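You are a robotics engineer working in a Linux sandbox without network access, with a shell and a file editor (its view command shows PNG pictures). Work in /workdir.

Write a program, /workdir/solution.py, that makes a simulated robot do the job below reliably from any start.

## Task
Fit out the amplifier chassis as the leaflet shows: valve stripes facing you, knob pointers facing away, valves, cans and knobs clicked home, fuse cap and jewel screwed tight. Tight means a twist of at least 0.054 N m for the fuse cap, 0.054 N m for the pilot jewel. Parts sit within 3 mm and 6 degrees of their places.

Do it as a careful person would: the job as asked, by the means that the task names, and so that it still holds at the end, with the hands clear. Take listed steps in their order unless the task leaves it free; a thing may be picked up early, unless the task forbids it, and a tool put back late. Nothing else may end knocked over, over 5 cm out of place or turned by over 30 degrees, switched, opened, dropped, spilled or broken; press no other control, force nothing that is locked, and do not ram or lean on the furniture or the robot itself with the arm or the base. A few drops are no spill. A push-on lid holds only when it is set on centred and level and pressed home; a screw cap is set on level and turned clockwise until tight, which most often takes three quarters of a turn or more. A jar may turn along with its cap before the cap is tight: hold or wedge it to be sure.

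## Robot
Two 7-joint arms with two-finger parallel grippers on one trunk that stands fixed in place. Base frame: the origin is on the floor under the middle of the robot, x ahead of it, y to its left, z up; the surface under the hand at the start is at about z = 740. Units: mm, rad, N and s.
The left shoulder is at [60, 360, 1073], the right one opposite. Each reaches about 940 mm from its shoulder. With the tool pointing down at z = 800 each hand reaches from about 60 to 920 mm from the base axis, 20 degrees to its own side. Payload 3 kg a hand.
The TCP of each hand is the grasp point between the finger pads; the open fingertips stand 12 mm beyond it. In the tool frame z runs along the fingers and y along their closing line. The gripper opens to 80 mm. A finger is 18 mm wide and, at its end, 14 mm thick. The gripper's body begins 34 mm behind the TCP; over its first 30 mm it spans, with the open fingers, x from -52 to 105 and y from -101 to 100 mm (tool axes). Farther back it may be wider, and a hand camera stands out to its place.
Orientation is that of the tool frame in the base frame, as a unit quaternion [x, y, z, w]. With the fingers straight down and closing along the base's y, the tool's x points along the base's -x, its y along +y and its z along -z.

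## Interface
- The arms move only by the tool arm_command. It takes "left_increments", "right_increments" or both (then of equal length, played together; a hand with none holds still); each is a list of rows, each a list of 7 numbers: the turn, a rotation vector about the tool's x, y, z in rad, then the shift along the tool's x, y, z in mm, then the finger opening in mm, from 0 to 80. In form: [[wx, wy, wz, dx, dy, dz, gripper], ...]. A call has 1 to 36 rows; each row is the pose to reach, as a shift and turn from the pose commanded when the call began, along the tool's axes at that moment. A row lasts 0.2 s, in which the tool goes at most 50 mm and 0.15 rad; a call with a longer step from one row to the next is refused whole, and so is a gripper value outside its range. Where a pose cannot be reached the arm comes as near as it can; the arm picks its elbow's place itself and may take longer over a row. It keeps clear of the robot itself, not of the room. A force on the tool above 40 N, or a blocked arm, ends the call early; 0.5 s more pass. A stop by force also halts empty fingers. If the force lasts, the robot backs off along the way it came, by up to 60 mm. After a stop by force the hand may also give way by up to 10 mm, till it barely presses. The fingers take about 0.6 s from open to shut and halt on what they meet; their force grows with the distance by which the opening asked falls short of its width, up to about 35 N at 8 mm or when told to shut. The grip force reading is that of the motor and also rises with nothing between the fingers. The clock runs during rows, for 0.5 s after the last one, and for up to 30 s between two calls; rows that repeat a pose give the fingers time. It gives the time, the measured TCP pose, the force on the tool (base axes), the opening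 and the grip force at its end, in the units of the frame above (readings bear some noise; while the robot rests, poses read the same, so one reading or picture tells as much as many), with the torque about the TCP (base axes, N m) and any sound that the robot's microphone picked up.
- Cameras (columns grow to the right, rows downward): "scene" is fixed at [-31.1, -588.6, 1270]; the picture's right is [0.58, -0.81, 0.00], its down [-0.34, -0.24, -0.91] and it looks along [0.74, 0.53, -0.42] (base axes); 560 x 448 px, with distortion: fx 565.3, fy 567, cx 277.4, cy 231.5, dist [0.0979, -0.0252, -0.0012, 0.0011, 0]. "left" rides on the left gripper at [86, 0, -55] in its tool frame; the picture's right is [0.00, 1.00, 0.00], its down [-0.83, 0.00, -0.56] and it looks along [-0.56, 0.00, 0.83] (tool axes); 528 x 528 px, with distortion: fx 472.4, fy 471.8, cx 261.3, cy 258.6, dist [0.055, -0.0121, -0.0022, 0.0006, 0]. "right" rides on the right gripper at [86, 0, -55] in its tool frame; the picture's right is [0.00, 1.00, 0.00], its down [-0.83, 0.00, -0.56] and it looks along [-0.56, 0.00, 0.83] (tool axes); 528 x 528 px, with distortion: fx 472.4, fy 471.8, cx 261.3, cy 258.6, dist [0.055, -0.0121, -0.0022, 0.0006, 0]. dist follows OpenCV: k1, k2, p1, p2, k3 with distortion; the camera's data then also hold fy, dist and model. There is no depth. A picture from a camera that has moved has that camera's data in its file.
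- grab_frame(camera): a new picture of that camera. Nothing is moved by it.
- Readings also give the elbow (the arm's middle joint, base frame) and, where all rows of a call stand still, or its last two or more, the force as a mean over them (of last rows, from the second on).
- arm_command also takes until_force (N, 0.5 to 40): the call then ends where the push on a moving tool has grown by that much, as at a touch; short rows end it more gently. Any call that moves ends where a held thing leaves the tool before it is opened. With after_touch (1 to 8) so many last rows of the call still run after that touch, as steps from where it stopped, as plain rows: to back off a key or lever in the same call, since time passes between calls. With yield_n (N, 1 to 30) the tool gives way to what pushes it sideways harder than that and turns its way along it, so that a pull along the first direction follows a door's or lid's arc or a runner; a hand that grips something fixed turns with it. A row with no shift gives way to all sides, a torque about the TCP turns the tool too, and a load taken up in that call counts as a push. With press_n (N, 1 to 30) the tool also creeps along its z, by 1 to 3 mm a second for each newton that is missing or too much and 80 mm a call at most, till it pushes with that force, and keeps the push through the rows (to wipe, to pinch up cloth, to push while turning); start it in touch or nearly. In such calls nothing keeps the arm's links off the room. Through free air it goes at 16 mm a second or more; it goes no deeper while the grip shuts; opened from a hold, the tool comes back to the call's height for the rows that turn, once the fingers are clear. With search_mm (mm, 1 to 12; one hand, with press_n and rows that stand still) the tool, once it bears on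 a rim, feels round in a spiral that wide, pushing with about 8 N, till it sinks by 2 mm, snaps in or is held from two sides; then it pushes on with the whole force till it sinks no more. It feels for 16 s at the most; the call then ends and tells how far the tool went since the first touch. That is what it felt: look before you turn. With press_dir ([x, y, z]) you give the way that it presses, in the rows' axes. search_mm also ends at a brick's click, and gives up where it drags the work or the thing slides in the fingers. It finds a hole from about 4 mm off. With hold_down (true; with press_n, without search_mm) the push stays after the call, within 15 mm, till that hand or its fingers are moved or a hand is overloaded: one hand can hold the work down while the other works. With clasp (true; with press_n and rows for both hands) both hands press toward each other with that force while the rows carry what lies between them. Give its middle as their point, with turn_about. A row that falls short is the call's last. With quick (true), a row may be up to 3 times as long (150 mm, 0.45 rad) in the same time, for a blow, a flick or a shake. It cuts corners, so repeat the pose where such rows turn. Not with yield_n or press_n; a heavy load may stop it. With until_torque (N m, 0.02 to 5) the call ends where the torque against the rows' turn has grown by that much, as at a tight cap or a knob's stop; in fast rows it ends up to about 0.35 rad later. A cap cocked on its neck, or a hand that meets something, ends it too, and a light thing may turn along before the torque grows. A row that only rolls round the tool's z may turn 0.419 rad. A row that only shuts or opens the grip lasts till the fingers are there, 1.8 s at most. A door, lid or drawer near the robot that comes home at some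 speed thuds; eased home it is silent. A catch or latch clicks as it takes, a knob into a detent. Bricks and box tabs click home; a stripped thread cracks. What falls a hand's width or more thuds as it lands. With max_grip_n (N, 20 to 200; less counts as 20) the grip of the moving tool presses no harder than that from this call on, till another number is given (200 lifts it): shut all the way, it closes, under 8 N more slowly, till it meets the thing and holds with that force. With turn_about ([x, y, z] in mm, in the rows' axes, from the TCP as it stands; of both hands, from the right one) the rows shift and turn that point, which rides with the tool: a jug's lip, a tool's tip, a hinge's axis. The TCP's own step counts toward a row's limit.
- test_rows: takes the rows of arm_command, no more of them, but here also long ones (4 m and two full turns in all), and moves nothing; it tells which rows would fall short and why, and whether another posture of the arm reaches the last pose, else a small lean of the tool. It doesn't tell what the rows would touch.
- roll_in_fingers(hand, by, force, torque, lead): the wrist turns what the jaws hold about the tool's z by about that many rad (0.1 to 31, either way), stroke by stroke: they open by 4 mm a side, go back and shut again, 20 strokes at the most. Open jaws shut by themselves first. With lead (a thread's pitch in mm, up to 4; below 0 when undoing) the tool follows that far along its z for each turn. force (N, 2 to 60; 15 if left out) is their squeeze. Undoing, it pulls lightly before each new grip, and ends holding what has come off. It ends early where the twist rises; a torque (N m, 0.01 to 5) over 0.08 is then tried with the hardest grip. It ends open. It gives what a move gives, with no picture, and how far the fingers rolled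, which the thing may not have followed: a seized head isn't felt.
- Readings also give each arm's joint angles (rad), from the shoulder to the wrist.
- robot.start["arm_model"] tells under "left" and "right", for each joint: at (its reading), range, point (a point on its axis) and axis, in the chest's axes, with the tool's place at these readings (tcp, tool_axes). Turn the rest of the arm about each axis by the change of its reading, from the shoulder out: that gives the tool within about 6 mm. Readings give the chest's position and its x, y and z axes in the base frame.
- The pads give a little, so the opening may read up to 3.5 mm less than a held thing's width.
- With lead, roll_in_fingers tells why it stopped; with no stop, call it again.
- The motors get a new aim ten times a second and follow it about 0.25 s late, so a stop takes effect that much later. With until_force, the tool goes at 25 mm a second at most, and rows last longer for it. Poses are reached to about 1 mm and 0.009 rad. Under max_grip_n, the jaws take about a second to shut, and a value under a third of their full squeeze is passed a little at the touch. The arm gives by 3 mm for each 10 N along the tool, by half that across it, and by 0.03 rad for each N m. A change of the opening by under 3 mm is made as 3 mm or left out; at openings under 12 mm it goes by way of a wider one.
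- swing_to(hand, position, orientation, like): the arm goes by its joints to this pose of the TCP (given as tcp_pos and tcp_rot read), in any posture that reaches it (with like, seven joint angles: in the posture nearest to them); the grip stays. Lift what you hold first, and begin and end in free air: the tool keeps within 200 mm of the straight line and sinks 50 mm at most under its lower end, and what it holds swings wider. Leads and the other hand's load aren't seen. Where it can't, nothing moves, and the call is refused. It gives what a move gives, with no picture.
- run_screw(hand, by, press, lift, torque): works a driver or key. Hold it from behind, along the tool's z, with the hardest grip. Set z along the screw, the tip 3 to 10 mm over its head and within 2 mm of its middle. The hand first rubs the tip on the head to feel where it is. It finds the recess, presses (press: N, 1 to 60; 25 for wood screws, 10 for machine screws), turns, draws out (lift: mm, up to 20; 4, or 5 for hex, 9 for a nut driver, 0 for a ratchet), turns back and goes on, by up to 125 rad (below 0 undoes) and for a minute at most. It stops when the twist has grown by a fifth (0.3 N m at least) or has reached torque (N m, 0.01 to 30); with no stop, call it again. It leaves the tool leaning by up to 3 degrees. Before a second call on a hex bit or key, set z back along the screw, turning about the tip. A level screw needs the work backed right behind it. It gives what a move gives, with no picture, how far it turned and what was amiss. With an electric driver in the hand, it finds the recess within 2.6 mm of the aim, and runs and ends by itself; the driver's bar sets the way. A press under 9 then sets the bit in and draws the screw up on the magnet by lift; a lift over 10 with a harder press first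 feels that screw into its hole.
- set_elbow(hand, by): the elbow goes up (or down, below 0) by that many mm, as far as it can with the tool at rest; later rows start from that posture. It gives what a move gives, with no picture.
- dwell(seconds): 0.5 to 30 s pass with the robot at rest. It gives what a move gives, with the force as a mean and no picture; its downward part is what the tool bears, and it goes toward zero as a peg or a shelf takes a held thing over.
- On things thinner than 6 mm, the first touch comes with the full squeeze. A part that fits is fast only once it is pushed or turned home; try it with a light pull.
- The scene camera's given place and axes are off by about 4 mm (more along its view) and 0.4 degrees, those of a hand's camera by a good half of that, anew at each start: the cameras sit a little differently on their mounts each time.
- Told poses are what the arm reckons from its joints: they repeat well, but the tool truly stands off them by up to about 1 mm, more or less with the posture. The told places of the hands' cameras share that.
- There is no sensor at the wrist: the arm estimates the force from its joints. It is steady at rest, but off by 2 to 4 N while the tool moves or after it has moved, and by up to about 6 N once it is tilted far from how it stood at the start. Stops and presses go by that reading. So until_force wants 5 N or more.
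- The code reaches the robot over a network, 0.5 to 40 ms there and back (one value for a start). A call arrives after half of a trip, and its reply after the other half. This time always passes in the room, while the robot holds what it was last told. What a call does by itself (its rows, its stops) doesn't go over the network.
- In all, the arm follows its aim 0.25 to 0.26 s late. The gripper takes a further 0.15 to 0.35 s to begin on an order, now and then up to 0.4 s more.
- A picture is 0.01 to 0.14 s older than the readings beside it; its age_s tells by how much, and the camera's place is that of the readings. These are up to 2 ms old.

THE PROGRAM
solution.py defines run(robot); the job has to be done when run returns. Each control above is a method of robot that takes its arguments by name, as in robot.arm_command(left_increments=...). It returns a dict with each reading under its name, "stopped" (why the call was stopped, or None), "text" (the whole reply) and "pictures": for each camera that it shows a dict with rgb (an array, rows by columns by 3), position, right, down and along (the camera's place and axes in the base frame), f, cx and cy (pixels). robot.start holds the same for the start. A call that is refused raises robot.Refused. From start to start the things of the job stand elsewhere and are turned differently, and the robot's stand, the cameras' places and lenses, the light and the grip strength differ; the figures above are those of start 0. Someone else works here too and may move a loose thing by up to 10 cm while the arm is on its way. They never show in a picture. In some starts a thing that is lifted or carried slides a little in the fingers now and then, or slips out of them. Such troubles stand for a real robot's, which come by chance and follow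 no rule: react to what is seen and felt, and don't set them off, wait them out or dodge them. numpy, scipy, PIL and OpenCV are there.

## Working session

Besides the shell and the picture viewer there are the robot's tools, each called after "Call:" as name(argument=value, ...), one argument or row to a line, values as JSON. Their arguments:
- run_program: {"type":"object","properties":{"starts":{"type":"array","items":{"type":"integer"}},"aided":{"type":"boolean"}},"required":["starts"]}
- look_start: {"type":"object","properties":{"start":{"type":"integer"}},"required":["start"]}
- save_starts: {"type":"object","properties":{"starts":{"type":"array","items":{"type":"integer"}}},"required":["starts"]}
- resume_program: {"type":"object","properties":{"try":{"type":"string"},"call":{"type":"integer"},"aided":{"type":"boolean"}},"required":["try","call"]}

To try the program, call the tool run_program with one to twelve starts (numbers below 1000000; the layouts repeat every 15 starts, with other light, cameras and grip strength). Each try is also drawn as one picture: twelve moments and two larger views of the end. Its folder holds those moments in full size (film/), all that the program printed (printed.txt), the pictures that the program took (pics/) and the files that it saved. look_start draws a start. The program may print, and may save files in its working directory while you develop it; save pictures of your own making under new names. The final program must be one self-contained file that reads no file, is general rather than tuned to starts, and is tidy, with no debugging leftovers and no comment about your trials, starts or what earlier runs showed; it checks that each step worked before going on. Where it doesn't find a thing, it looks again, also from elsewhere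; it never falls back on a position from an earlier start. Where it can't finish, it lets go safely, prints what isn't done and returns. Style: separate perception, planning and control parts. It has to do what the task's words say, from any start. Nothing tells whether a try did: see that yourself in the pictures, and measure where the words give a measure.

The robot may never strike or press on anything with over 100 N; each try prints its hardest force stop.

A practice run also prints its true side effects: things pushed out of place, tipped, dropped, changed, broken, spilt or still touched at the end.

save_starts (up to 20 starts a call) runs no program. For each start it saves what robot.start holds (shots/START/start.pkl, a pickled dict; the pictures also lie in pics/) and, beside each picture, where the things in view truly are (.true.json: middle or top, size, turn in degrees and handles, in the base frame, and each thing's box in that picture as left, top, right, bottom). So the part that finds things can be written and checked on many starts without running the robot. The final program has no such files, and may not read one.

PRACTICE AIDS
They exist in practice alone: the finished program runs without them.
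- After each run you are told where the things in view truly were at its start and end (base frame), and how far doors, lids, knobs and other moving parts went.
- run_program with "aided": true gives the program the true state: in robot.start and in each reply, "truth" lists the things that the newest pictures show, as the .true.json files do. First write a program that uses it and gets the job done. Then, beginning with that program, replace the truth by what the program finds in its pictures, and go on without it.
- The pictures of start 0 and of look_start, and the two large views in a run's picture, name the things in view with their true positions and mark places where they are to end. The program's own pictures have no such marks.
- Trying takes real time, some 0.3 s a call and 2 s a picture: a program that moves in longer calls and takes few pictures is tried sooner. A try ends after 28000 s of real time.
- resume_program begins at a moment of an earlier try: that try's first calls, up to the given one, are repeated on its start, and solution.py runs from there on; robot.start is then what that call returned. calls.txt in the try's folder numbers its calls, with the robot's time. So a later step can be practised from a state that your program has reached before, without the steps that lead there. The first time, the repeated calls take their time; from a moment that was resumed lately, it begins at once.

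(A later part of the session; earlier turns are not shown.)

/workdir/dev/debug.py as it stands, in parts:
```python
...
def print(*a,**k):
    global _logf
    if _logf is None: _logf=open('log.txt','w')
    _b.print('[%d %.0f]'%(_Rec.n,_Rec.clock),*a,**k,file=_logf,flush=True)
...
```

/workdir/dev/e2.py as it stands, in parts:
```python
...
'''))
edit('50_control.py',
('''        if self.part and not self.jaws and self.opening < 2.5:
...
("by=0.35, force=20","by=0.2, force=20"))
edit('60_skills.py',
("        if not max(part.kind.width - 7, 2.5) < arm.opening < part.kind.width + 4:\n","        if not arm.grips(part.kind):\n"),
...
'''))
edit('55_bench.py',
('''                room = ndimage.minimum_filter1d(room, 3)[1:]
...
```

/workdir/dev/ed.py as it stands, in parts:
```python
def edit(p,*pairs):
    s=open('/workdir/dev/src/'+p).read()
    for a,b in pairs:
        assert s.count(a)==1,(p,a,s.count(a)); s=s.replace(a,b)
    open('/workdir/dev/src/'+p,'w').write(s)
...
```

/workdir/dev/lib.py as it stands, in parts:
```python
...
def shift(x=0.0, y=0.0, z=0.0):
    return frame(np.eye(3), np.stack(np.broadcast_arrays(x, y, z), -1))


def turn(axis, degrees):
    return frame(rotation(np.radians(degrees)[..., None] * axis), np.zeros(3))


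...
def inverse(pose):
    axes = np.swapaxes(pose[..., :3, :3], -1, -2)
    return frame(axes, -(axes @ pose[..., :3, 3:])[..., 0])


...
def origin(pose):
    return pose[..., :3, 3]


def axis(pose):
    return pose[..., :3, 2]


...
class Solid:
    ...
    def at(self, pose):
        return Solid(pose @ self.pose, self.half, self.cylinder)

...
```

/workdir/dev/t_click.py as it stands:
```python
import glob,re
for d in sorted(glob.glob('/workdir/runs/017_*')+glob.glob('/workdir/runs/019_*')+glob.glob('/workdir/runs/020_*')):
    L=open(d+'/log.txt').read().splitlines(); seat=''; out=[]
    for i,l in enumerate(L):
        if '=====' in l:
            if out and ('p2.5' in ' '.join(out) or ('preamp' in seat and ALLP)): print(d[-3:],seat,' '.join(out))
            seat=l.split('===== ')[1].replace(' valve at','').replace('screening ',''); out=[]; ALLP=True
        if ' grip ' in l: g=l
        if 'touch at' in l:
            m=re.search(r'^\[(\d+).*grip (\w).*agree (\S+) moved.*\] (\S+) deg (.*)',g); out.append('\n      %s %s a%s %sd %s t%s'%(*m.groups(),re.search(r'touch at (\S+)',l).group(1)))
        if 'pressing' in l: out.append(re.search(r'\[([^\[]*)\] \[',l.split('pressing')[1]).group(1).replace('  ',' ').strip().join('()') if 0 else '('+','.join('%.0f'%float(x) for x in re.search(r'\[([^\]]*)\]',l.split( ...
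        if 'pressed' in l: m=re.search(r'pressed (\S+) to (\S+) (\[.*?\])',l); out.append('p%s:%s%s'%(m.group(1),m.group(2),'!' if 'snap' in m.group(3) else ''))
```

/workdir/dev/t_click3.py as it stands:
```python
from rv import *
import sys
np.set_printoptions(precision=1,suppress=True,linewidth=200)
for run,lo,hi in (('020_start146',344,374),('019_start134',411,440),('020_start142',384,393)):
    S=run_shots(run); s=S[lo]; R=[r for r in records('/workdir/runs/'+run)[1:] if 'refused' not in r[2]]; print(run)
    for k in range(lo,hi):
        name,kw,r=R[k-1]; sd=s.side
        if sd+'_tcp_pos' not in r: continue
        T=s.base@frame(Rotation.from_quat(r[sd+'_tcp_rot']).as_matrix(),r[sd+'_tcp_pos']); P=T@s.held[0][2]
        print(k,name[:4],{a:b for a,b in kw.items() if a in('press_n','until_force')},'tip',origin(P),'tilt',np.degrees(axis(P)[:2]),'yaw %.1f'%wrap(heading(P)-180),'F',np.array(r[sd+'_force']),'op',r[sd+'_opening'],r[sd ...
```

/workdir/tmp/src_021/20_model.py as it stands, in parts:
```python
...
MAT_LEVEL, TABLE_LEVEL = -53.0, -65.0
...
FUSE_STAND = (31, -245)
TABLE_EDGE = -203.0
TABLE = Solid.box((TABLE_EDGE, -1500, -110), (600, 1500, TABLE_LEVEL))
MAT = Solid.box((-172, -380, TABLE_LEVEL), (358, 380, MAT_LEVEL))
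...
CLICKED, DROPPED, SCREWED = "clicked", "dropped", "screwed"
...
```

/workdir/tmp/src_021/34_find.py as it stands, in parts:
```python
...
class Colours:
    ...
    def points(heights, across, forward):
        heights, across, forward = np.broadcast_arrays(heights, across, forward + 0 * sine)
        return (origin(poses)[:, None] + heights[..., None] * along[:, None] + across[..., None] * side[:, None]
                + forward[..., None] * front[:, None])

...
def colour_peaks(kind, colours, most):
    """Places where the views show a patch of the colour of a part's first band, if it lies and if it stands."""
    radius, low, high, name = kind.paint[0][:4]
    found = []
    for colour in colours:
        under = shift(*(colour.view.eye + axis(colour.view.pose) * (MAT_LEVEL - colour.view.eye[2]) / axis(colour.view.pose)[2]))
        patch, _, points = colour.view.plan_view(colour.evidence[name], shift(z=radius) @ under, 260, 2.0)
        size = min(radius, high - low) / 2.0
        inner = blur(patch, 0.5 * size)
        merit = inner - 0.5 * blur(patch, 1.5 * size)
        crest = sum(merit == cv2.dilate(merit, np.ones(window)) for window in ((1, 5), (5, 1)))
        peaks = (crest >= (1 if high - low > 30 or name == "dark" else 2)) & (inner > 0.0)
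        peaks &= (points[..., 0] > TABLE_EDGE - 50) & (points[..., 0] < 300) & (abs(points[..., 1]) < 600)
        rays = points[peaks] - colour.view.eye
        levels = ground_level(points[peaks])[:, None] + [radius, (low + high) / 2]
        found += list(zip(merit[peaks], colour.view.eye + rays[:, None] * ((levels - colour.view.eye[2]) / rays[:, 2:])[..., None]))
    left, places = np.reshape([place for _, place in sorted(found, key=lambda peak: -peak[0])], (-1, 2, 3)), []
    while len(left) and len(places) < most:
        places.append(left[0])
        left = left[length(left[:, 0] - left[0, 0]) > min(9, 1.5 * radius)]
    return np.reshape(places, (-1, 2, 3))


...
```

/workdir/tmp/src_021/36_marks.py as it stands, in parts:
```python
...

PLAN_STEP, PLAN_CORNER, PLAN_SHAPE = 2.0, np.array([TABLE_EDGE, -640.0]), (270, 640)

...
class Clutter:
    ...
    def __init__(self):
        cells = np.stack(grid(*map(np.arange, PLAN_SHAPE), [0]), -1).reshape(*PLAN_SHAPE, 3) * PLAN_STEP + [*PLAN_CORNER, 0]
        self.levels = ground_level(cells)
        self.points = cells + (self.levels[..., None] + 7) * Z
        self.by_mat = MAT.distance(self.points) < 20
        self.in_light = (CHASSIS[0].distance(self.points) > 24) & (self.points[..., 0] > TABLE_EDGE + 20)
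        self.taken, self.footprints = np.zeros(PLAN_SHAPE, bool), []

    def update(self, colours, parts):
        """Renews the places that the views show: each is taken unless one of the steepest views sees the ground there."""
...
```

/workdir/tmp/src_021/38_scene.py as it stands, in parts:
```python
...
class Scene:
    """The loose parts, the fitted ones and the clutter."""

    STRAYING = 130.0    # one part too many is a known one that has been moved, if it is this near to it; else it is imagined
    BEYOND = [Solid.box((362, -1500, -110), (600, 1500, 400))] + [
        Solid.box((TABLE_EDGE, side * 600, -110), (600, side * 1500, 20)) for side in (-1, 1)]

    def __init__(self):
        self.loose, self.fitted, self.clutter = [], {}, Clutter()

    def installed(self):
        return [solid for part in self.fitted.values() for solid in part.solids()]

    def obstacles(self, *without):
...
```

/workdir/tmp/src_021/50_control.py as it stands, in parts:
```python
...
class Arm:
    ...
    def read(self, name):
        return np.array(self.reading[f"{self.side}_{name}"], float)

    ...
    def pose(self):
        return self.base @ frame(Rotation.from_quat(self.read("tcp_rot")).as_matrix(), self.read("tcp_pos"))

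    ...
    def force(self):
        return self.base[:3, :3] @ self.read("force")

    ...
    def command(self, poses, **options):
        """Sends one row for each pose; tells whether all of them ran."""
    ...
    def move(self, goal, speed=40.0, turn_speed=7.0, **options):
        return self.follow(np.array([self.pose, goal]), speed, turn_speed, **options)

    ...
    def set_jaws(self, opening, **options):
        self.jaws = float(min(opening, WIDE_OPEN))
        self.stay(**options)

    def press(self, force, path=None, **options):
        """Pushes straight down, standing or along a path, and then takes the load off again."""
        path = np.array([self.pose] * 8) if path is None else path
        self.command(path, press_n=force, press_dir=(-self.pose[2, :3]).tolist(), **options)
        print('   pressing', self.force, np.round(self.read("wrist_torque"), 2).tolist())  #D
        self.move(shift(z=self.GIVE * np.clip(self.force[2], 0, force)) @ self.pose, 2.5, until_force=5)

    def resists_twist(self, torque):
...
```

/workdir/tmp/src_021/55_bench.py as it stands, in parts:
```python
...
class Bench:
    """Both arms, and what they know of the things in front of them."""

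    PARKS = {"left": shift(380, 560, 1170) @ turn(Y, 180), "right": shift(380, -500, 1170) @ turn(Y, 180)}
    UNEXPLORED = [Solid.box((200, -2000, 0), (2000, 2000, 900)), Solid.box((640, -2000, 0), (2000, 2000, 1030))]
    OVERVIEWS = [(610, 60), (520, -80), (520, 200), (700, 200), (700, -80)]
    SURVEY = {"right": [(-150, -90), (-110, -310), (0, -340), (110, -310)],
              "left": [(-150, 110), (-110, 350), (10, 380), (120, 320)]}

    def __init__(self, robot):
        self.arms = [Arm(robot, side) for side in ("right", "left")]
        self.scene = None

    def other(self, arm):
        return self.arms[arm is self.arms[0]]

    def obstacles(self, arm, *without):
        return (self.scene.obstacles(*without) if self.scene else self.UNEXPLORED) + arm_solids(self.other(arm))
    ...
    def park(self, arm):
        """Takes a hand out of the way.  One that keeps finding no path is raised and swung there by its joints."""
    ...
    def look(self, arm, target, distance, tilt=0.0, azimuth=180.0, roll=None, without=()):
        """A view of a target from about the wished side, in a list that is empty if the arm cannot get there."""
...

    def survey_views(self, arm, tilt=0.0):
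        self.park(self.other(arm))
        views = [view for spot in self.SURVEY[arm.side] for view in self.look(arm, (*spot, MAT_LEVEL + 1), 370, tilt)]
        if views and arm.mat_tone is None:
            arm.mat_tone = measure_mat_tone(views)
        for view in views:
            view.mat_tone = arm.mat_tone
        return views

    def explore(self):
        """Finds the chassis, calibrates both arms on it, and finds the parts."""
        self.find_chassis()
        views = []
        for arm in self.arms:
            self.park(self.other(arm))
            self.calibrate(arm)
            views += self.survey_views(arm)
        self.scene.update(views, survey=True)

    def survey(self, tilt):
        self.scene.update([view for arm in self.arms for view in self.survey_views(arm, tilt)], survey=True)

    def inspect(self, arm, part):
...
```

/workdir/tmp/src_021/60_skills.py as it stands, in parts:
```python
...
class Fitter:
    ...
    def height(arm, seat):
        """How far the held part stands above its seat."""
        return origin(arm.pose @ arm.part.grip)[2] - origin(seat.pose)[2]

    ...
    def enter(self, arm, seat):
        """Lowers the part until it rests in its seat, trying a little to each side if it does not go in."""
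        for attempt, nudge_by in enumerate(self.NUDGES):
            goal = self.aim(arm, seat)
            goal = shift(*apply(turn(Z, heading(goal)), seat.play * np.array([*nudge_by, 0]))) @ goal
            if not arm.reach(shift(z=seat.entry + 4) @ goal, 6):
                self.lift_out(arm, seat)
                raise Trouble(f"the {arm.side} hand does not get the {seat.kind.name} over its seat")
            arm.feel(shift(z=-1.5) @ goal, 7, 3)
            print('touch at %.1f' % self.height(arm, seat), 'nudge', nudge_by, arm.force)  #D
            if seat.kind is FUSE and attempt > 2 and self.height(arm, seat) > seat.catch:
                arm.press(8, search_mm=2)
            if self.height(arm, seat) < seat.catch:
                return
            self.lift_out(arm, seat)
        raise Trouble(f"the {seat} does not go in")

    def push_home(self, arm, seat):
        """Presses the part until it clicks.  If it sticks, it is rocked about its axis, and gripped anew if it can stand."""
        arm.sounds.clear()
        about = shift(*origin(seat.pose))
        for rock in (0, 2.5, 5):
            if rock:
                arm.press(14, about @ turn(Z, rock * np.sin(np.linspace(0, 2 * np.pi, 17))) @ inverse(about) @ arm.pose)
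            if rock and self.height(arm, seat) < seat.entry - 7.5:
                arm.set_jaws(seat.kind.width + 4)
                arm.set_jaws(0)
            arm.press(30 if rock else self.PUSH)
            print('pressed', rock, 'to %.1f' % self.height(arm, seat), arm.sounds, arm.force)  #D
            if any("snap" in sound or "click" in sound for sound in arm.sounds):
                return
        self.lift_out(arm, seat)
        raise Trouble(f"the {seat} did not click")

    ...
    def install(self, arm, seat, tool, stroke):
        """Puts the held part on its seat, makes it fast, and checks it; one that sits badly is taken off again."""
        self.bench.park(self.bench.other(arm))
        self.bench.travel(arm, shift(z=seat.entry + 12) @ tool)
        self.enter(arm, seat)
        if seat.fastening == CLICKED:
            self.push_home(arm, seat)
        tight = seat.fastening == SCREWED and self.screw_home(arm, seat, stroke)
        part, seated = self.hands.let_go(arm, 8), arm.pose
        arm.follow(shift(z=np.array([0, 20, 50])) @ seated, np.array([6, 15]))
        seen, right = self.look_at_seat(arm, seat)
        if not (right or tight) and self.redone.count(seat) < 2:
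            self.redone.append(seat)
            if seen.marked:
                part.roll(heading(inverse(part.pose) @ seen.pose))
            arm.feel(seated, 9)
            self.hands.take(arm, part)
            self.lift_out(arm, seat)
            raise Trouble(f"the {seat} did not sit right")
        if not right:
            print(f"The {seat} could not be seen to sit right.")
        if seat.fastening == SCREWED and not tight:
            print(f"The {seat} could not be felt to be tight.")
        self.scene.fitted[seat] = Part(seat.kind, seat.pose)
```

```bash
cd /workdir/dev; OMP_NUM_THREADS=1 timeout 200 python3 t_click3.py 2>&1 | cut -c1-190; cat rv.py | head -60
```

```text
020_start146
345 arm_ {} tip [-10.7 140.1  17.8] tilt [0.2 0. ] yaw -0.3 F [-2.1 -0.7 -1.3] op 27.4 32.7 
346 arm_ {} tip [ -9.8 140.   18.1] tilt [0.2 0. ] yaw -0.3 F [-2.1 -1.5 -0.2] op 27.4 32.5 
347 arm_ {} tip [-10.1 138.6  16.5] tilt [0.2 0. ] yaw -0.3 F [-2.4 -0.6 -1.3] op 27.4 32.4 
348 arm_ {'until_force': 7} tip [ -8.9 139.3  10.6] tilt [0.2 0. ] yaw -0.2 F [-0.4 -1.5 -1.5] op 27.4 32.4 stopped in row 5 (left hand): 
349 arm_ {'until_force': 7} tip [ -8.8 139.3  11. ] tilt [-0.2  0.1] yaw -0.6 F [ 0.6 -2.6 -0.9] op 27.4 32.5 stopped in row 3 (left hand): 
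350 arm_ {'press_n': 26} tip [ -6.5 138.2   6.4] tilt [-0.4  0.2] yaw -0.2 F [-3.6 -1.1 26.8] op 27.2 32.4 
351 arm_ {'until_force': 5} tip [ -6.6 138.3   6.5] tilt [-0.7  0.4] yaw -0.0 F [ 1.9 -2.5  9.3] op 27.2 32.6 
352 arm_ {'press_n': 14} tip [ -7.  138.9   5.7] tilt [-0.3  0.5] yaw -0.3 F [-1.1 -0.8 14.7] op 27.4 32.9 
353 arm_ {'until_force': 5} tip [ -6.9 138.7   5.8] tilt [-0.7  0.7] yaw -0.3 F [ 2.7 -1.9  4.9] op 27.4 32.8 
354 arm_ {} tip [ -6.9 138.9   5.8] tilt [-0.8  0.7] yaw -0.4 F [-0.3 -1.5 -1.1] op 35.4 0.1 
355 arm_ {} tip [ -7.1 138.5   5.9] tilt [-0.6  0.8] yaw -0.4 F [-0.7 -2.2 -1.2] op 27.4 32.6 
356 arm_ {'press_n': 30} tip [ -3.9 137.7   4.5] tilt [-0.3  0.6] yaw -0.1 F [-2.2 -0.7 28.6] op 27.4 33.2 
357 arm_ {'until_force': 5} tip [ -3.8 137.8   5.2] tilt [-0.6  0.8] yaw 0.2 F [-1.9 -0.7 -0.4] op 27.4 32.9 stopped in row 5 (left hand): 
358 arm_ {'press_n': 14} tip [ -1.5 137.2   4.4] tilt [-0.9  0.5] yaw -0.5 F [-1.3  0.1 11.7] op 27.4 32.9 
359 arm_ {'until_force': 5} tip [ -1.8 137.3   4.5] tilt [-1.   0.6] yaw -0.4 F [-0.1  0.5  5.3] op 27.4 33.3 
360 arm_ {} tip [ -2.  137.2   4.6] tilt [-1.   0.6] yaw -0.5 F [-1.4 -1.3 -1.6] op 35.4 0.0 
361 arm_ {} tip [ -2.  137.1   4.7] tilt [-1.   0.6] yaw -0.5 F [-1.4 -1.3 -1.5] op 27.4 33.1 
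362 arm_ {'press_n': 30} tip [  1.2 135.5   3.3] tilt [-1.   0.9] yaw 0.3 F [-3.  -1.4 30.7] op 27.4 32.9 
363 arm_ {'until_force': 5} tip [  1.1 135.6   3.4] tilt [-1.3  1. ] yaw 0.3 F [ 1.2 -2.5  9.7] op 27.4 32.9 
364 arm_ {} tip [ -2.2 136.9  18.3] tilt [-0.7  0.7] yaw 0.1 F [-0.6 -0.6 -3.9] op 27.4 33.2 
365 arm_ {} tip [ -9.2 140.4  25.6] tilt [-0.  -0.2] yaw -0.3 F [ 0.9 -2.4 -1.7] op 27.4 33.0 
367 arm_ {} tip [ -0.7 136.2  16.3] tilt [-6.2  2.6] yaw 0.8 F [-0.2 -0.8 -0.8] op 27.4 33.2 
368 arm_ {} tip [ -0.8 136.1  16.3] tilt [-6.3  2.6] yaw 0.7 F [-0.5 -1.1 -0.4] op 27.4 33.2 
369 arm_ {} tip [  0.4 136.   17.2] tilt [-6.4  2.2] yaw 0.6 F [-1.3 -0.4 -1.2] op 27.4 33.4 
370 arm_ {'until_force': 7} tip [  0.5 135.8   8.4] tilt [-6.3  2.6] yaw 0.8 F [-0.9 -1.  -1.2] op 27.4 33.5 stopped in row 6 (left hand): 
371 arm_ {'until_force': 7} tip [  0.4 136.2   7.5] tilt [-6.3  2.2] yaw 1.0 F [ 0.3 -1.3 -1.3] op 27.4 33.7 stopped in row 3 (left hand): 
372 arm_ {'press_n': 26} tip [  0.8 135.7  -1. ] tilt [-6.5  2.4] yaw 1.1 F [-7.7  0.1 25.9] op 27.4 33.2 
373 arm_ {'until_force': 5} tip [  0.8 135.8  -1. ] tilt [-6.6  2.4] yaw 1.1 F [-1.8 -1.7  8.3] op 27.4 33.7 
019_start134
412 arm_ {} tip [-10.7 141.   16.4] tilt [ 0.8 -0.2] yaw 0.9 F [2.1 0.8 2.8] op 28.2 33.5 
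413 arm_ {} tip [-10.5 139.6  17.5] tilt [1.  0.1] yaw 1.4 F [1.5 0.  2.7] op 28.2 33.1 
414 arm_ {} tip [-11.1 141.3  17. ] tilt [ 1.1 -0.2] yaw 1.4 F [ 0.9 -0.5  1.3] op 28.2 32.7 
415 arm_ {'until_force': 7} tip [-10.2 140.2   8.1] tilt [ 0.9 -0.2] yaw 0.9 F [1.3 0.6 1.5] op 28.2 33.2 stopped in row 6 (right hand):
416 arm_ {'until_force': 7} tip [ -9.9 140.2   7.6] tilt [ 0.8 -0.2] yaw 0.9 F [2.5 0.5 0.5] op 28.2 32.6 stopped in row 3 (right hand):
417 arm_ {'press_n': 26} tip [ -6.4 141.9   4.8] tilt [ 0.2 -0.5] yaw 0.9 F [ 0.9 -4.3 26.5] op 28.2 32.7 
418 arm_ {'until_force': 5} tip [ -6.5 141.8   4.9] tilt [ 0.1 -0.7] yaw 0.9 F [4.2 0.1 9.8] op 28.2 32.4 
419 arm_ {'press_n': 14} tip [ -7.5 141.5   4.8] tilt [ 0.7 -0.3] yaw 0.8 F [ 1.3 -1.1 15.3] op 28.2 33.2 
420 arm_ {'until_force': 5} tip [ -7.5 141.5   4.8] tilt [ 0.6 -0.4] yaw 0.8 F [3.7 1.5 5.4] op 28.2 33.0 
421 arm_ {} tip [ -7.5 141.5   5. ] tilt [ 0.6 -0.4] yaw 0.7 F [1.1 0.2 1.6] op 35.2 0.2 
422 arm_ {} tip [ -7.4 141.2   5. ] tilt [ 0.6 -0.4] yaw 0.7 F [ 1.2 -0.4  1.6] op 28.2 33.2 
423 arm_ {'press_n': 30} tip [ -3.9 142.8   3.4] tilt [ 0.4 -0.3] yaw 1.2 F [ 0.6 -4.1 30.5] op 28.2 33.2 
424 arm_ {'until_force': 5} tip [ -4.6 142.6   3.7] tilt [ 0.4 -0.5] yaw 1.0 F [ 4.   0.7 11.3] op 28.2 33.2 
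425 arm_ {'press_n': 14} tip [ -6.2 141.7   3.3] tilt [ 0.7 -0.3] yaw 0.5 F [ 3.  -2.2 13.8] op 28.3 32.5 
426 arm_ {'until_force': 5} tip [ -6.3 141.7   3.4] tilt [ 0.7 -0.3] yaw 0.5 F [ 4.2 -0.7  4.8] op 28.2 32.8 
427 arm_ {} tip [ -8.6 141.4   1.9] tilt [ 1.2 -0.2] yaw 1.0 F [ 1.2 -0.2  2.2] op 35.2 0.1 
428 arm_ {} tip [ -8.5 141.6   2. ] tilt [ 1.2 -0.2] yaw 1.2 F [1.1 0.8 2.4] op 28.5 33.4 
429 arm_ {'press_n': 30} tip [ -5.2 142.7   0.3] tilt [ 0.9 -0.5] yaw 1.0 F [ 0.8 -3.7 30.6] op 28.5 33.5 
430 arm_ {'until_force': 5} tip [ -4.9 142.7   0.3] tilt [ 0.6 -0.5] yaw 1.0 F [ 5.1 -0.6 10. ] op 28.5 33.0 
431 arm_ {} tip [ -8.5 141.4  19.8] tilt [ 1.2 -0.2] yaw 1.0 F [ 1.3 -0.3 -0.6] op 28.5 33.3 
432 arm_ {} tip [ -9.6 140.8  25.5] tilt [0.7 0.1] yaw 1.0 F [1.7 0.1 1.4] op 28.5 32.5 
434 arm_ {} tip [ -6.8 142.2  16.1] tilt [-3.4 -2.2] yaw 1.2 F [1.2 0.4 1.9] op 28.5 33.4 
435 arm_ {} tip [ -6.2 142.6  14.9] tilt [-3.2 -2.2] yaw 1.1 F [1.  0.5 2.1] op 28.5 32.9 
436 arm_ {} tip [ -6.1 142.5  14.7] tilt [-3.6 -1.8] yaw 0.9 F [ 0.  -1.   1.5] op 28.5 32.9 
437 arm_ {'until_force': 7} tip [ -5.2 142.5   5.5] tilt [-3.6 -2.5] yaw 0.9 F [1.8 0.  1.6] op 28.5 32.5 stopped in row 7 (right hand):
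438 arm_ {'until_force': 7} tip [ -5.3 142.4   5.4] tilt [-3.5 -2.2] yaw 1.0 F [2.9 0.8 2.2] op 28.5 33.0 stopped in row 4 (right hand):
439 arm_ {'press_n': 26} tip [ -5.  142.6  -3.9] tilt [-3.4 -2.1] yaw 1.0 F [-0.2 -2.3 25.4] op 28.5 32.9 
020_start142
385 arm_ {} tip [-11.2 140.4  17.2] tilt [0.6 0.3] yaw 0.1 F [0.2 1.2 0.7] op 28.6 32.8 
386 arm_ {} tip [-10.  139.9  17.8] tilt [ 0.7 -0.2] yaw 0.1 F [0.1 1.2 1. ] op 28.6 31.6 
387 arm_ {} tip [-10.  139.9  18. ] tilt [ 0.7 -0.2] yaw 0.6 F [0.3 1.  0.2] op 28.6 31.8 
388 arm_ {'until_force': 7} tip [-10.6 140.5  10.3] tilt [0.6 0.1] yaw 0.2 F [-0.4  1.1  1.2] op 28.6 31.7 stopped in row 6 (right hand):
389 arm_ {'until_force': 7} tip [-10.5 139.9   6.8] tilt [0.5 0. ] yaw 0.3 F [ 0.3  1.9 -0.2] op 28.6 31.7 stopped in row 4 (right hand):
390 arm_ {'until_force': 7} tip [-10.5 140.    6.6] tilt [0.5 0. ] yaw 0.3 F [-0.1  1.3 -0.1] op 28.6 31.9 stopped in row 3 (right hand):
391 arm_ {'press_n': 26} tip [ -8.6 141.1   1. ] tilt [ 0.  -0.2] yaw 0.2 F [-6.5 -4.6 26.4] op 28.6 31.8 
392 arm_ {'until_force': 5} tip [ -8.5 141.    1. ] tilt [-0.1 -0.4] yaw 0.2 F [-3.1 -1.1 13. ] op 28.6 32.4 
from ds import *
import json,functools
class Shot:
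    def __init__(s,d,meta,pic,truth): s.__dict__.update(meta); s.dir=d; s.pic=pic; s.truth=truth or []
    def view(s):
        p=dict(s.pic); p['rgb']=cv2.imread(s.file)[:,:,::-1].copy()
        hands=[f.at(s.tool) for f in fingers(s.opening)]+hand_solids(*s.other)
        return View(p,s.tool,s.mount,hands,CHASSIS,s.mat_tone)
    def true(s,name,near):
        T=[t for t in s.truth if t['name']==name]
        if not T: return None
        t=dict(min(T,key=lambda t:length(apply(s.base,np.array(t['centre'],float))-near))); t['c']=apply(s.base,np.array(t['centre'],float))
        C=[c for c in s.truth if c['name']=='amplifier chassis']
        if C: t['cc']=apply(turn(Z,heading(s.base)),np.array(t['centre'])-C[0]['centre'])+[-2,0,6]
        return t
@functools.cache
def run_shots(d):
    d=d if d.startswith('/') else '/workdir/runs/'+d; out={}; last=None
    files=[f for f in sorted(glob.glob(d+'/pics/*.png'),key=lambda f:int(os.path.basename(f).split('_')[0])) if not os.path.basename(f).startswith('000_')]
    for name,kw,r in records(d):
        if name=='grab_frame': last=r
        if name=='view': out[r['n']]=Shot(d,r,last['pictures'][r['side']],last.get('truth')); out[r['n']].file=files[len(out)-1]; assert r['side'] in out[r['n']].file
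    return out
def draw(v,kind,pose,size=528,col=(0,255,0),mark=True):
    im=(255*(np.clip(v.rgb,0,255)/255)**0.75).astype(np.uint8).copy()
    if pose is not None:
        P=apply(pose,contour(kind,apply(inverse(pose),v.eye))[0])
        for u in v.project(P)[v.shows(P)]: cv2.circle(im,(int(u[0]+.5),int(u[1]+.5)),1,col,-1)
        if mark:
            u=v.project(apply(pose,np.array([17,0,12.]) if kind.family=='valve' else np.array([13,0,18.]))); cv2.circle(im,(int(u[0]),int(u[1])),4,(255,0,255),1)
    return cv2.resize(im,(size,size),interpolation=cv2.INTER_AREA)
def label(im,t): cv2.putText(im,str(t),(4,14),0,0.45,(255,255,0),1); return im
if __name__=='__main__':
    import sys
    size=int(sys.argv[1]); cols=int(sys.argv[2]); ims=[]
    for a in sys.argv[3:]:
        if 'start' in a: S=run_shots(a); continue
        s=S[int(a)]; v=s.view(); k=p=None
        if s.held: k=KN[s.held[0][1]]; p=s.held[0][3]@s.held[0][2]
        ims.append(label(draw(v,k,p,size),f'{a} {s.side}'))
    save('/workdir/tmp/m.png',tile(ims,cols))
```

```bash
cd /workdir/dev; python3 t_click.py | grep -B3 -A0 'p2.5' | cut -c1-230 | grep -v '^--' | awk '/^[0-9]/{h=$0} /p2.5/{print h; print $0}' | head -90; grep -c . /dev/null; grep -h "did not click" /workdir/runs/021_*/printed.txt | sort | uniq -c; sed -n 1,80p src/../debug.py
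```

```text
122 preamp (-10, 140) 
      445 r a0.56 1.5d s63 p-0 r-36 t11.5 (-4,-5,24) p0:5.9 (-3,-0,14) (-9,-8,30) p2.5:0.6!
123 preamp (-10, 140) 
      324 r a0.63 0.1d s62 p-1 r-39 t11.5 (-3,-6,25) p0:6.1 (-1,-3,13) (-8,-11,32) p2.5:-0.5!
124 can at (-10, 140) 
      423 l a0.55 0.4d s68 p-1 r0 t11.5 (-9,3,25) p0:4.0 (1,2,13) (-10,5,30) p2.5:0.0!
125 power (62, -28) 
      297 r a0.54 0.7d s89 p-1 r-41 t9.7 (-5,-5,25) p0:5.6 (-4,-3,15) (-10,-5,30) p2.5:-0.9!
125 power (62, -84) 
      387 r a0.51 0.4d s86 p-1 r-41 t11.8 (-6,-3,24) p0:5.7 (-4,-3,14) (-10,-4,30) p2.5:1.1!
128 preamp (-10, 140) 
      505 l a0.59 0.3d s62 p-1 r-44 t11.3 (-2,-1,26) p0:5.7 (1,-1,14) (-1,-1,31) p2.5:4.1 (-2,0,14) (-4,-2,30) p5:1.6 
131 preamp (-10, 140) 
      362 l a0.63 0.6d s61 p-2 r-33 t11.1 (-3,0,26) p0:6.2 (-2,1,13) (-1,-0,30) p2.5:4.8 (-3,-3,12) (-6,-0,30) p5:2.7 
131 preamp (-10, 140) 
      384 l a0.61 4.9d s59 p3 r-34 t10.4 (-3,-0,25) p0:4.3 (0,-1,16) (-7,1,29) p2.5:-0.7!
132 power (62, -28) 
      280 r a0.61 0.2d s88 p-1 r-38 t9.9 (-4,-3,24) p0:4.1 (-0,-2,13) (-7,-6,29) p2.5:-1.2!
132 preamp (-10, 140) 
      442 l a0.58 0.5d s62 p-1 r-45 t11.4 (-2,-4,22) p0:5.4 (-1,-0,11) (-3,-2,30) p2.5:4.3 (-3,0,14) (-2,-0,30) p5:3.4 
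132 preamp (-10, 140) 
      464 l a0.58 3.3d s59 p2 r-46 t11.0 (-1,-0,25) p0:5.3 (0,-1,15) (-7,4,30) p2.5:0.4!
133 power (62, 28) 
      141 l a0.64 0.1d s86 p-0 r-39 t10.7 (-2,1,24) p0:4.5 (1,1,14) (-3,3,31) p2.5:-0.2!
134 preamp (-10, 140) 
      411 r a0.63 1.0d s61 p-2 r12 t8.2 (1,-4,26) p0:5.5 (1,-1,15) (1,-4,30) p2.5:4.3 (3,-2,14) (1,-4,31) p5:0.9 
137 preamp (-10, 60) 
      477 r a0.54 0.1d s61 p1 r-17 t7.0 (-3,-3,21) p0:1.3 (-3,-2,14) (-10,-6,32) p2.5:0.9!
139 preamp (-10, 140) 
      417 l a0.60 0.9d s62 p-1 r-0 t7.6 (2,2,26) p0:4.7 (1,0,13) (-6,4,30) p2.5:-0.1!
141 preamp (-10, 60) 
      504 r a0.63 0.4d s62 p-1 r10 t6.9 (-3,-1,25) p0:5.1 (-1,1,13) (-5,-5,30) p2.5:0.1!
143 preamp (-10, 140) 
      448 l a0.63 0.4d s62 p-1 r-44 t7.1 (-2,-0,26) p0:5.3 (-1,-1,16) (-3,-1,29) p2.5:3.4 (-1,-1,12) (-9,2,30) p5:-2.3!
144 preamp (-10, 140) 
      428 l a0.60 0.4d s64 p-1 r-47 t10.3 (0,0,24) p0:4.3 (1,2,13) (-4,3,28) p2.5:-2.2!
145 preamp (-10, 140) 
      346 l a0.62 0.2d s62 p-1 r-43 t11.0 (-1,-2,26) p0:4.8 (-1,-1,17) (-5,2,28) p2.5:-1.1!
146 preamp (-10, 140) 
      344 l a0.65 0.1d s64 p-2 r-27 t11.3 (-4,-1,27) p0:6.8 (-1,-1,15) (-2,-1,29) p2.5:5.5 (-1,0,12) (-3,-1,31) p5:3.8 
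148 preamp (-10, 140) 
      333 r a0.62 0.5d s63 p-1 r6 t8.5 (1,-6,25) p0:5.6 (4,1,12) (-3,-3,30) p2.5:0.6!
150 rectifier (-10, -56) 
      258 r a0.63 0.1d s71 p-0 r37 t6.4 (-2,-2,27) p0:3.9 (2,-0,12) (-8,-2,29) p2.5:-0.4!
150 preamp (-10, 140) 
      393 l a0.62 0.6d s61 p-2 r-0 t11.4 (0,0,25) p0:4.8 (1,1,16) (-4,2,29) p2.5:-0.0!
151 preamp (-10, 60) 
      408 l a0.60 0.5d s63 p-1 r-11 t10.4 (-3,4,27) p0:4.0 (-2,1,15) (-5,5,30) p2.5:-1.7!
156 power (62, -84) 
      235 r a0.55 0.1d s84 p1 r44 t9.9 (-1,-1,24) p0:3.9 (0,0,13) (-8,-3,30) p2.5:-0.3!
0
      6 preamp valve at (-10, 140): the preamp valve at (-10, 140) did not click
      1 preamp valve at (-10, 60): the preamp valve at (-10, 60) did not click

# ---------------------------------------------------------------- development only
import builtins as _b, pickle as _pk, time as _time, traceback as _tb
np.set_printoptions(precision=1,suppress=True,linewidth=200)
_logf=None
def print(*a,**k):
    global _logf
    if _logf is None: _logf=open('log.txt','w')
    _b.print('[%d %.0f]'%(_Rec.n,_Rec.clock),*a,**k,file=_logf,flush=True)
class _Rec:
    n=0; clock=0; truth=None
    def __init__(s,r):
        s._r=r; s.start=r.start; s.Refused=r.Refused; s.f=open('rec.pkl','wb'); s._put('start',{},r.start)
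    def _put(s,name,kw,r):
        d={k:v for k,v in r.items() if k!='pictures'}
        d['pictures']={c:{k:v for k,v in p.items() if k!='rgb'} for c,p in (r.get('pictures') or {}).items()}
        _pk.dump((name,kw,d),s.f); s.f.flush()
        if r.get('truth'): _Rec.truth=r['truth']
        _Rec.clock=r.get('clock',_Rec.clock)
    def __getattr__(s,name):
        def call(**kw):
            try: r=getattr(s._r,name)(**kw)
            except s._r.Refused as e:
                print('REFUSED',name,e); _pk.dump((name,kw,{'refused':str(e)}),s.f); raise
            _Rec.n+=1; s._put(name,kw,r)
            ex=[l for l in r['text'].split('\n') if l and not l.startswith(('left_','right_','chest','clock','left joints','right joints','taken','every row','stops so far')) and 'changed by as much' not in l]
            if ex: print('   >>',name,[e[:160] for e in ex])
            return r
        return call
def GRIP(grip):
    g=inverse(grip); a=-axis(g); pitch=angle_between(a,Z); cam=g[:3,0]
    return 's%.0f p%.0f r%.0f'%(apply(g,Z*3)[2],pitch*np.sign(-g[2,0]+1e-6),np.degrees(np.arctan2(-g[0,1],g[1,1]))%360-180)
def TRUTH(bench,part):
    a=bench.arms[0] if not bench.arms[1].part else bench.arms[1]
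    mine='%s %s ax %s mk %s%.0f'%(part.kind.name.split()[0],part.middle,np.round(axis(part.pose),2).tolist(),'' if part.marked else '?',heading(part.pose))
    T=[t for t in (_Rec.truth or []) if t['name']==part.kind.name]
    if not T: print('   mine',mine); return
    t=min(T,key=lambda t:length(apply(a.base,np.array(t['centre'],float))-part.middle))
    print('   mine',mine,'| err',part.middle-apply(a.base,np.array(t['centre'],float)),'true yaw',t['yaw'],'tilt',t['tilt'],'my tilt %.0f'%angle_between(axis(part.pose),Z))
def SHOW(bench):
    for a in bench.arms: print(a.side,'chassis',origin(inverse(a.base)),'mount',origin(a.mount))
    print('loose',[(p.kind.name.split()[0][:4]+p.kind.name.split()[-1][0],*p.middle[:2].astype(int).tolist()) for p in bench.scene.loose])
def GIVE_UP(job,seat): print('GAVE UP',seat); _b.print('GAVE UP',seat)
LIMIT=2800; ONLY=None
def OVERTIME(): return _Rec.clock>LIMIT
def SKIP(seat): return ONLY is not None and SEATS.index(seat) not in ONLY
_view=Bench.view
def _logged_view(self,arm):
    v=_view(self,arm)
    _pk.dump(('view',{},dict(refused=1,side=arm.side,tool=v.tool,mount=v.mount,base=arm.base,opening=arm.opening,mat_tone=arm.mat_tone,other=(self.other(arm).pose,self.other(arm).opening),n=_Rec.n,
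        held=[(a.side,a.part.kind.name,a.part.grip,a.pose) for a in self.arms if a.part],loose=[(p.kind.name,p.pose) for p in self.scene.loose] if self.scene else [],
        fitted=[SEATS.index(s) for s in self.scene.fitted] if self.scene else [])),arm.robot.f)
    return v
Bench.view=_logged_view
_run=run
def run(robot):
    t=_time.time()
    try: _run(_Rec(robot))
    except Exception:
        print(_tb.format_exc()); _b.print(_tb.format_exc()[-600:])
    import resource; print('real %.0f cpu %.0f peak MB %d'%(_time.time()-t,_time.process_time(),resource.getrusage(resource.RUSAGE_SELF).ru_maxrss//1024))
```

```bash
cd /workdir/dev; cat > /tmp/e1.py <<'EOF'
from ed import edit
edit('50_control.py',
('''    def press(self, force, path=None, **options):
        """Pushes straight down, standing or along a path, and then takes the load off again."""
        path = np.array([self.pose] * 8) if path is None else path
        self.command(path, press_n=force, press_dir=(-self.pose[2, :3]).tolist(), **options)
        print('   pressing', self.force, np.round(self.read("wrist_torque"), 2).tolist())  #D
        self.move(shift(z=self.GIVE * np.clip(self.force[2], 0, force)) @ self.pose, 2.5, until_force=5)
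''','''    def push(self, force, path, **options):
        """Pushes straight down while it goes along a path."""
        self.command(np.array(path), press_n=force, press_dir=(-self.pose[2, :3]).tolist(), **options)
        print('   pushing', force, origin(self.pose @ self.part.grip) if self.part else '', self.force, self.sounds)  #D

    def unload(self):
        self.move(shift(z=self.GIVE * np.clip(self.force[2], 0, 30)) @ self.pose, 2.5, until_force=5)

    def press(self, force, place):
        """Pushes down harder and harder, and keeps steering back over a place, as the load makes the arm stray."""
        for share in (0.3, 0.55, 0.8, 1.0, 1.0):
            self.push(share * force, [shift(*(origin(place) - origin(self.pose))[:2]) @ self.pose] * 4)
        self.unload()
'''))
edit('60_skills.py',
('''        """Lowers the part until it rests in its seat, trying a little to each side if it does not go in."""''',
 '''        """Lowers the part until it rests in its seat, trying a little to each side; returns the tool pose aimed at."""'''),
('''                arm.press(8, search_mm=2)
            if self.height(arm, seat) < seat.catch:
                return
''','''                arm.push(8, [arm.pose] * 8, search_mm=2)
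                arm.unload()
            if self.height(arm, seat) < seat.catch:
                return goal
'''),
('''    def push_home(self, arm, seat):
        """Presses the part until it clicks.  If it sticks, it is rocked about its axis, and gripped anew if it can stand."""''',
'''    def push_home(self, arm, seat, goal):
        """Presses the part until it clicks.  If it sticks, it is rocked about its axis."""'''),
('''                arm.press(14, about @ turn(Z, rock * np.sin(np.linspace(0, 2 * np.pi, 17))) @ inverse(about) @ arm.pose)
            if rock and self.height(arm, seat) < seat.entry - 7.5:
                arm.set_jaws(seat.kind.width + 4)
                arm.set_jaws(0)
            arm.press(30 if rock else self.PUSH)
''','''                arm.push(12, about @ turn(Z, rock * np.sin(np.linspace(0, 2 * np.pi, 17))) @ inverse(about) @ arm.pose)
            arm.press(30 if rock else self.PUSH, goal)
'''),
('''        self.enter(arm, seat)
        if seat.fastening == CLICKED:
            self.push_home(arm, seat)
''','''        goal = self.enter(arm, seat)
        if seat.fastening == CLICKED:
            self.push_home(arm, seat, goal)
'''))
edit('34_find.py',('(abs(points[..., 1]) < 600)','(abs(points[..., 1]) < BENCH_END)'))
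edit('20_model.py',('TABLE_EDGE = -203.0\n','TABLE_EDGE, BENCH_END = -203.0, 740.0\n'))
edit('36_marks.py',('np.array([TABLE_EDGE, -640.0]), (270, 640)','np.array([TABLE_EDGE, -BENCH_END]), (270, int(BENCH_END))'),
('''        self.taken, self.footprints = np.zeros(PLAN_SHAPE, bool), []''','''        self.taken, self.footprints = abs(self.points[..., 1]) > 600, []     # the far ends, until they have been seen'''))
edit('38_scene.py',('side * 600, -110','side * BENCH_END, -110'))
edit('55_bench.py',
('''              "left": [(-150, 110), (-110, 350), (10, 380), (120, 320)]}
''','''              "left": [(-150, 110), (-110, 350), (10, 380), (120, 320)]}
    OUTSKIRTS = {"right": [(70, -540), (-100, -540)], "left": [(70, 560), (-100, 560)]}
'''),
('''    def survey_views(self, arm, tilt=0.0):
        self.park(self.other(arm))
        views = [view for spot in self.SURVEY[arm.side] for view in self.look(arm, (*spot, MAT_LEVEL + 1), 370, tilt)]
''','''    def survey_views(self, arm, spots, tilt=0.0):
        self.park(self.other(arm))
        views = [view for spot in spots for view in self.look(arm, (*spot, MAT_LEVEL + 1), 370, tilt)]
'''),
('views += self.survey_views(arm)','views += self.survey_views(arm, self.SURVEY[arm.side])'),
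('''        self.scene.update([view for arm in self.arms for view in self.survey_views(arm, tilt)], survey=True)
''','''        """Looks for all parts anew, and farther out."""
        views = [self.survey_views(arm, self.SURVEY[arm.side] + self.OUTSKIRTS[arm.side], tilt) for arm in self.arms]
        self.scene.update(sum(views, []), survey=True)
'''))
EOF
PYTHONPATH=. python3 /tmp/e1.py; grep -n "press(\|\.push(" src/*.py; cat fv.py; cat fcalls.py; cat /workdir/runs/021_start154/printed.txt | head -20; python3 build.py lib
```

```text
src/50_control.py:136:    def press(self, force, place):
src/50_control.py:139:            self.push(share * force, [shift(*(origin(place) - origin(self.pose))[:2]) @ self.pose] * 4)
src/60_skills.py:189:                arm.push(8, [arm.pose] * 8, search_mm=2)
src/60_skills.py:202:                arm.push(12, about @ turn(Z, rock * np.sin(np.linspace(0, 2 * np.pi, 17))) @ inverse(about) @ arm.pose)
src/60_skills.py:203:            arm.press(30 if rock else self.PUSH, goal)
# views of runs of the final build (no recording)
from ds import *
import json,functools
def raw(run):
    d='/workdir/runs/'+run; out={}
    for f in sorted(glob.glob(d+'/pics/*.png'),key=lambda f:int(os.path.basename(f).split('_')[0])):
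        n,side=os.path.basename(f)[:-4].split('_')
        if n=='000': continue
        p=json.load(open(f[:-4]+'.json')); cam=frame(rotation(rotation_vector(np.array([p['right'],p['down'],p['along']]).T)),p['position'])
        out[int(n)]=(side,f,p,cam@inverse(CAMERA))
    return out
def mk(f,p,tool,mount,op=80,fixed=CHASSIS,tone=None):
    p=dict(p,rgb=cv2.imread(f)[:,:,::-1].copy()); return View(p,tool,mount,[s.at(tool) for s in fingers(op)],fixed,tone)
@functools.cache
def setup(run):
    c='/workdir/tmp/cal_%s.pkl'%run; R=raw(run)
    if os.path.exists(c): return R,pickle.load(open(c,'rb'))
    ns=list(R); side,f,p,t=R[ns[0]]; C=find_chassis(mk(f,p,t,CAMERA,fixed=()),(610,60)); cal={}
    for s in ('right','left'):
        own=[n for n in ns[1:] if R[n][0]==s][:11]
        mount,ch=calibrate([mk(R[n][1],R[n][2],inverse(C)@R[n][3],CAMERA) for n in own[:7]],np.eye(4)); base=inverse(C@ch)
        cal[s]=(base,mount,measure_mat_tone([mk(R[n][1],R[n][2],base@R[n][3],mount) for n in own[7:]]))
    pickle.dump(cal,open(c,'wb')); return R,cal
def fview(run,n,op=80):
    R,cal=setup(run); side,f,p,t=R[n]; base,mount,tone=cal[side]; v=mk(f,p,base@t,mount,op,CHASSIS,tone); v.side=side; v.n=n; return v
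if __name__=='__main__':
    import sys; from rv import draw,label
    run=sys.argv[3]; save('/workdir/tmp/m.png',tile([label(draw(fview(run,int(n)),None,None,int(sys.argv[1])),n) for n in sys.argv[4:]],int(sys.argv[2])))
from fv import *
import sys
np.set_printoptions(precision=0,suppress=True,linewidth=200)
run,lo,hi=sys.argv[1],int(sys.argv[2]),int(sys.argv[3]); R,cal=setup(run); ns=iter(R); t0=0; cur=0
for l in open('/workdir/runs/%s/calls.txt'%run):
    w=l.split(); t=float(w[1]); s='%s:%s%.1f'%(w[0],w[3][:3],t-t0); t0=t
    if w[3]=='grab_frame':
        cur=next(ns); side,f,p,T=R[cur]; s='\n[pic %d %s %s t%.0f]'%(cur,side[0],origin(cal[side][0]@T),t)
    if lo<=cur<=hi: print(s,end=' ')
power valve at (62, -84): the power valve has been moved
power valve at (62, -84): the power valve is not where it was
Not done: power valve at (62, -84), rectifier valve at (-10, -56), preamp valve at (-10, 140), preamp valve at (-10, 60), screening can at (-10, 140), screening can at (-10, 60), mains fuse at (-10, -150), pilot jewel at (-72, -150), fuse cap at (-10, -150), pointer knob at (-72, 155), pointer knob at (-72, 97), pointer knob at (-72, 39), pointer knob at (-72, -19)
```

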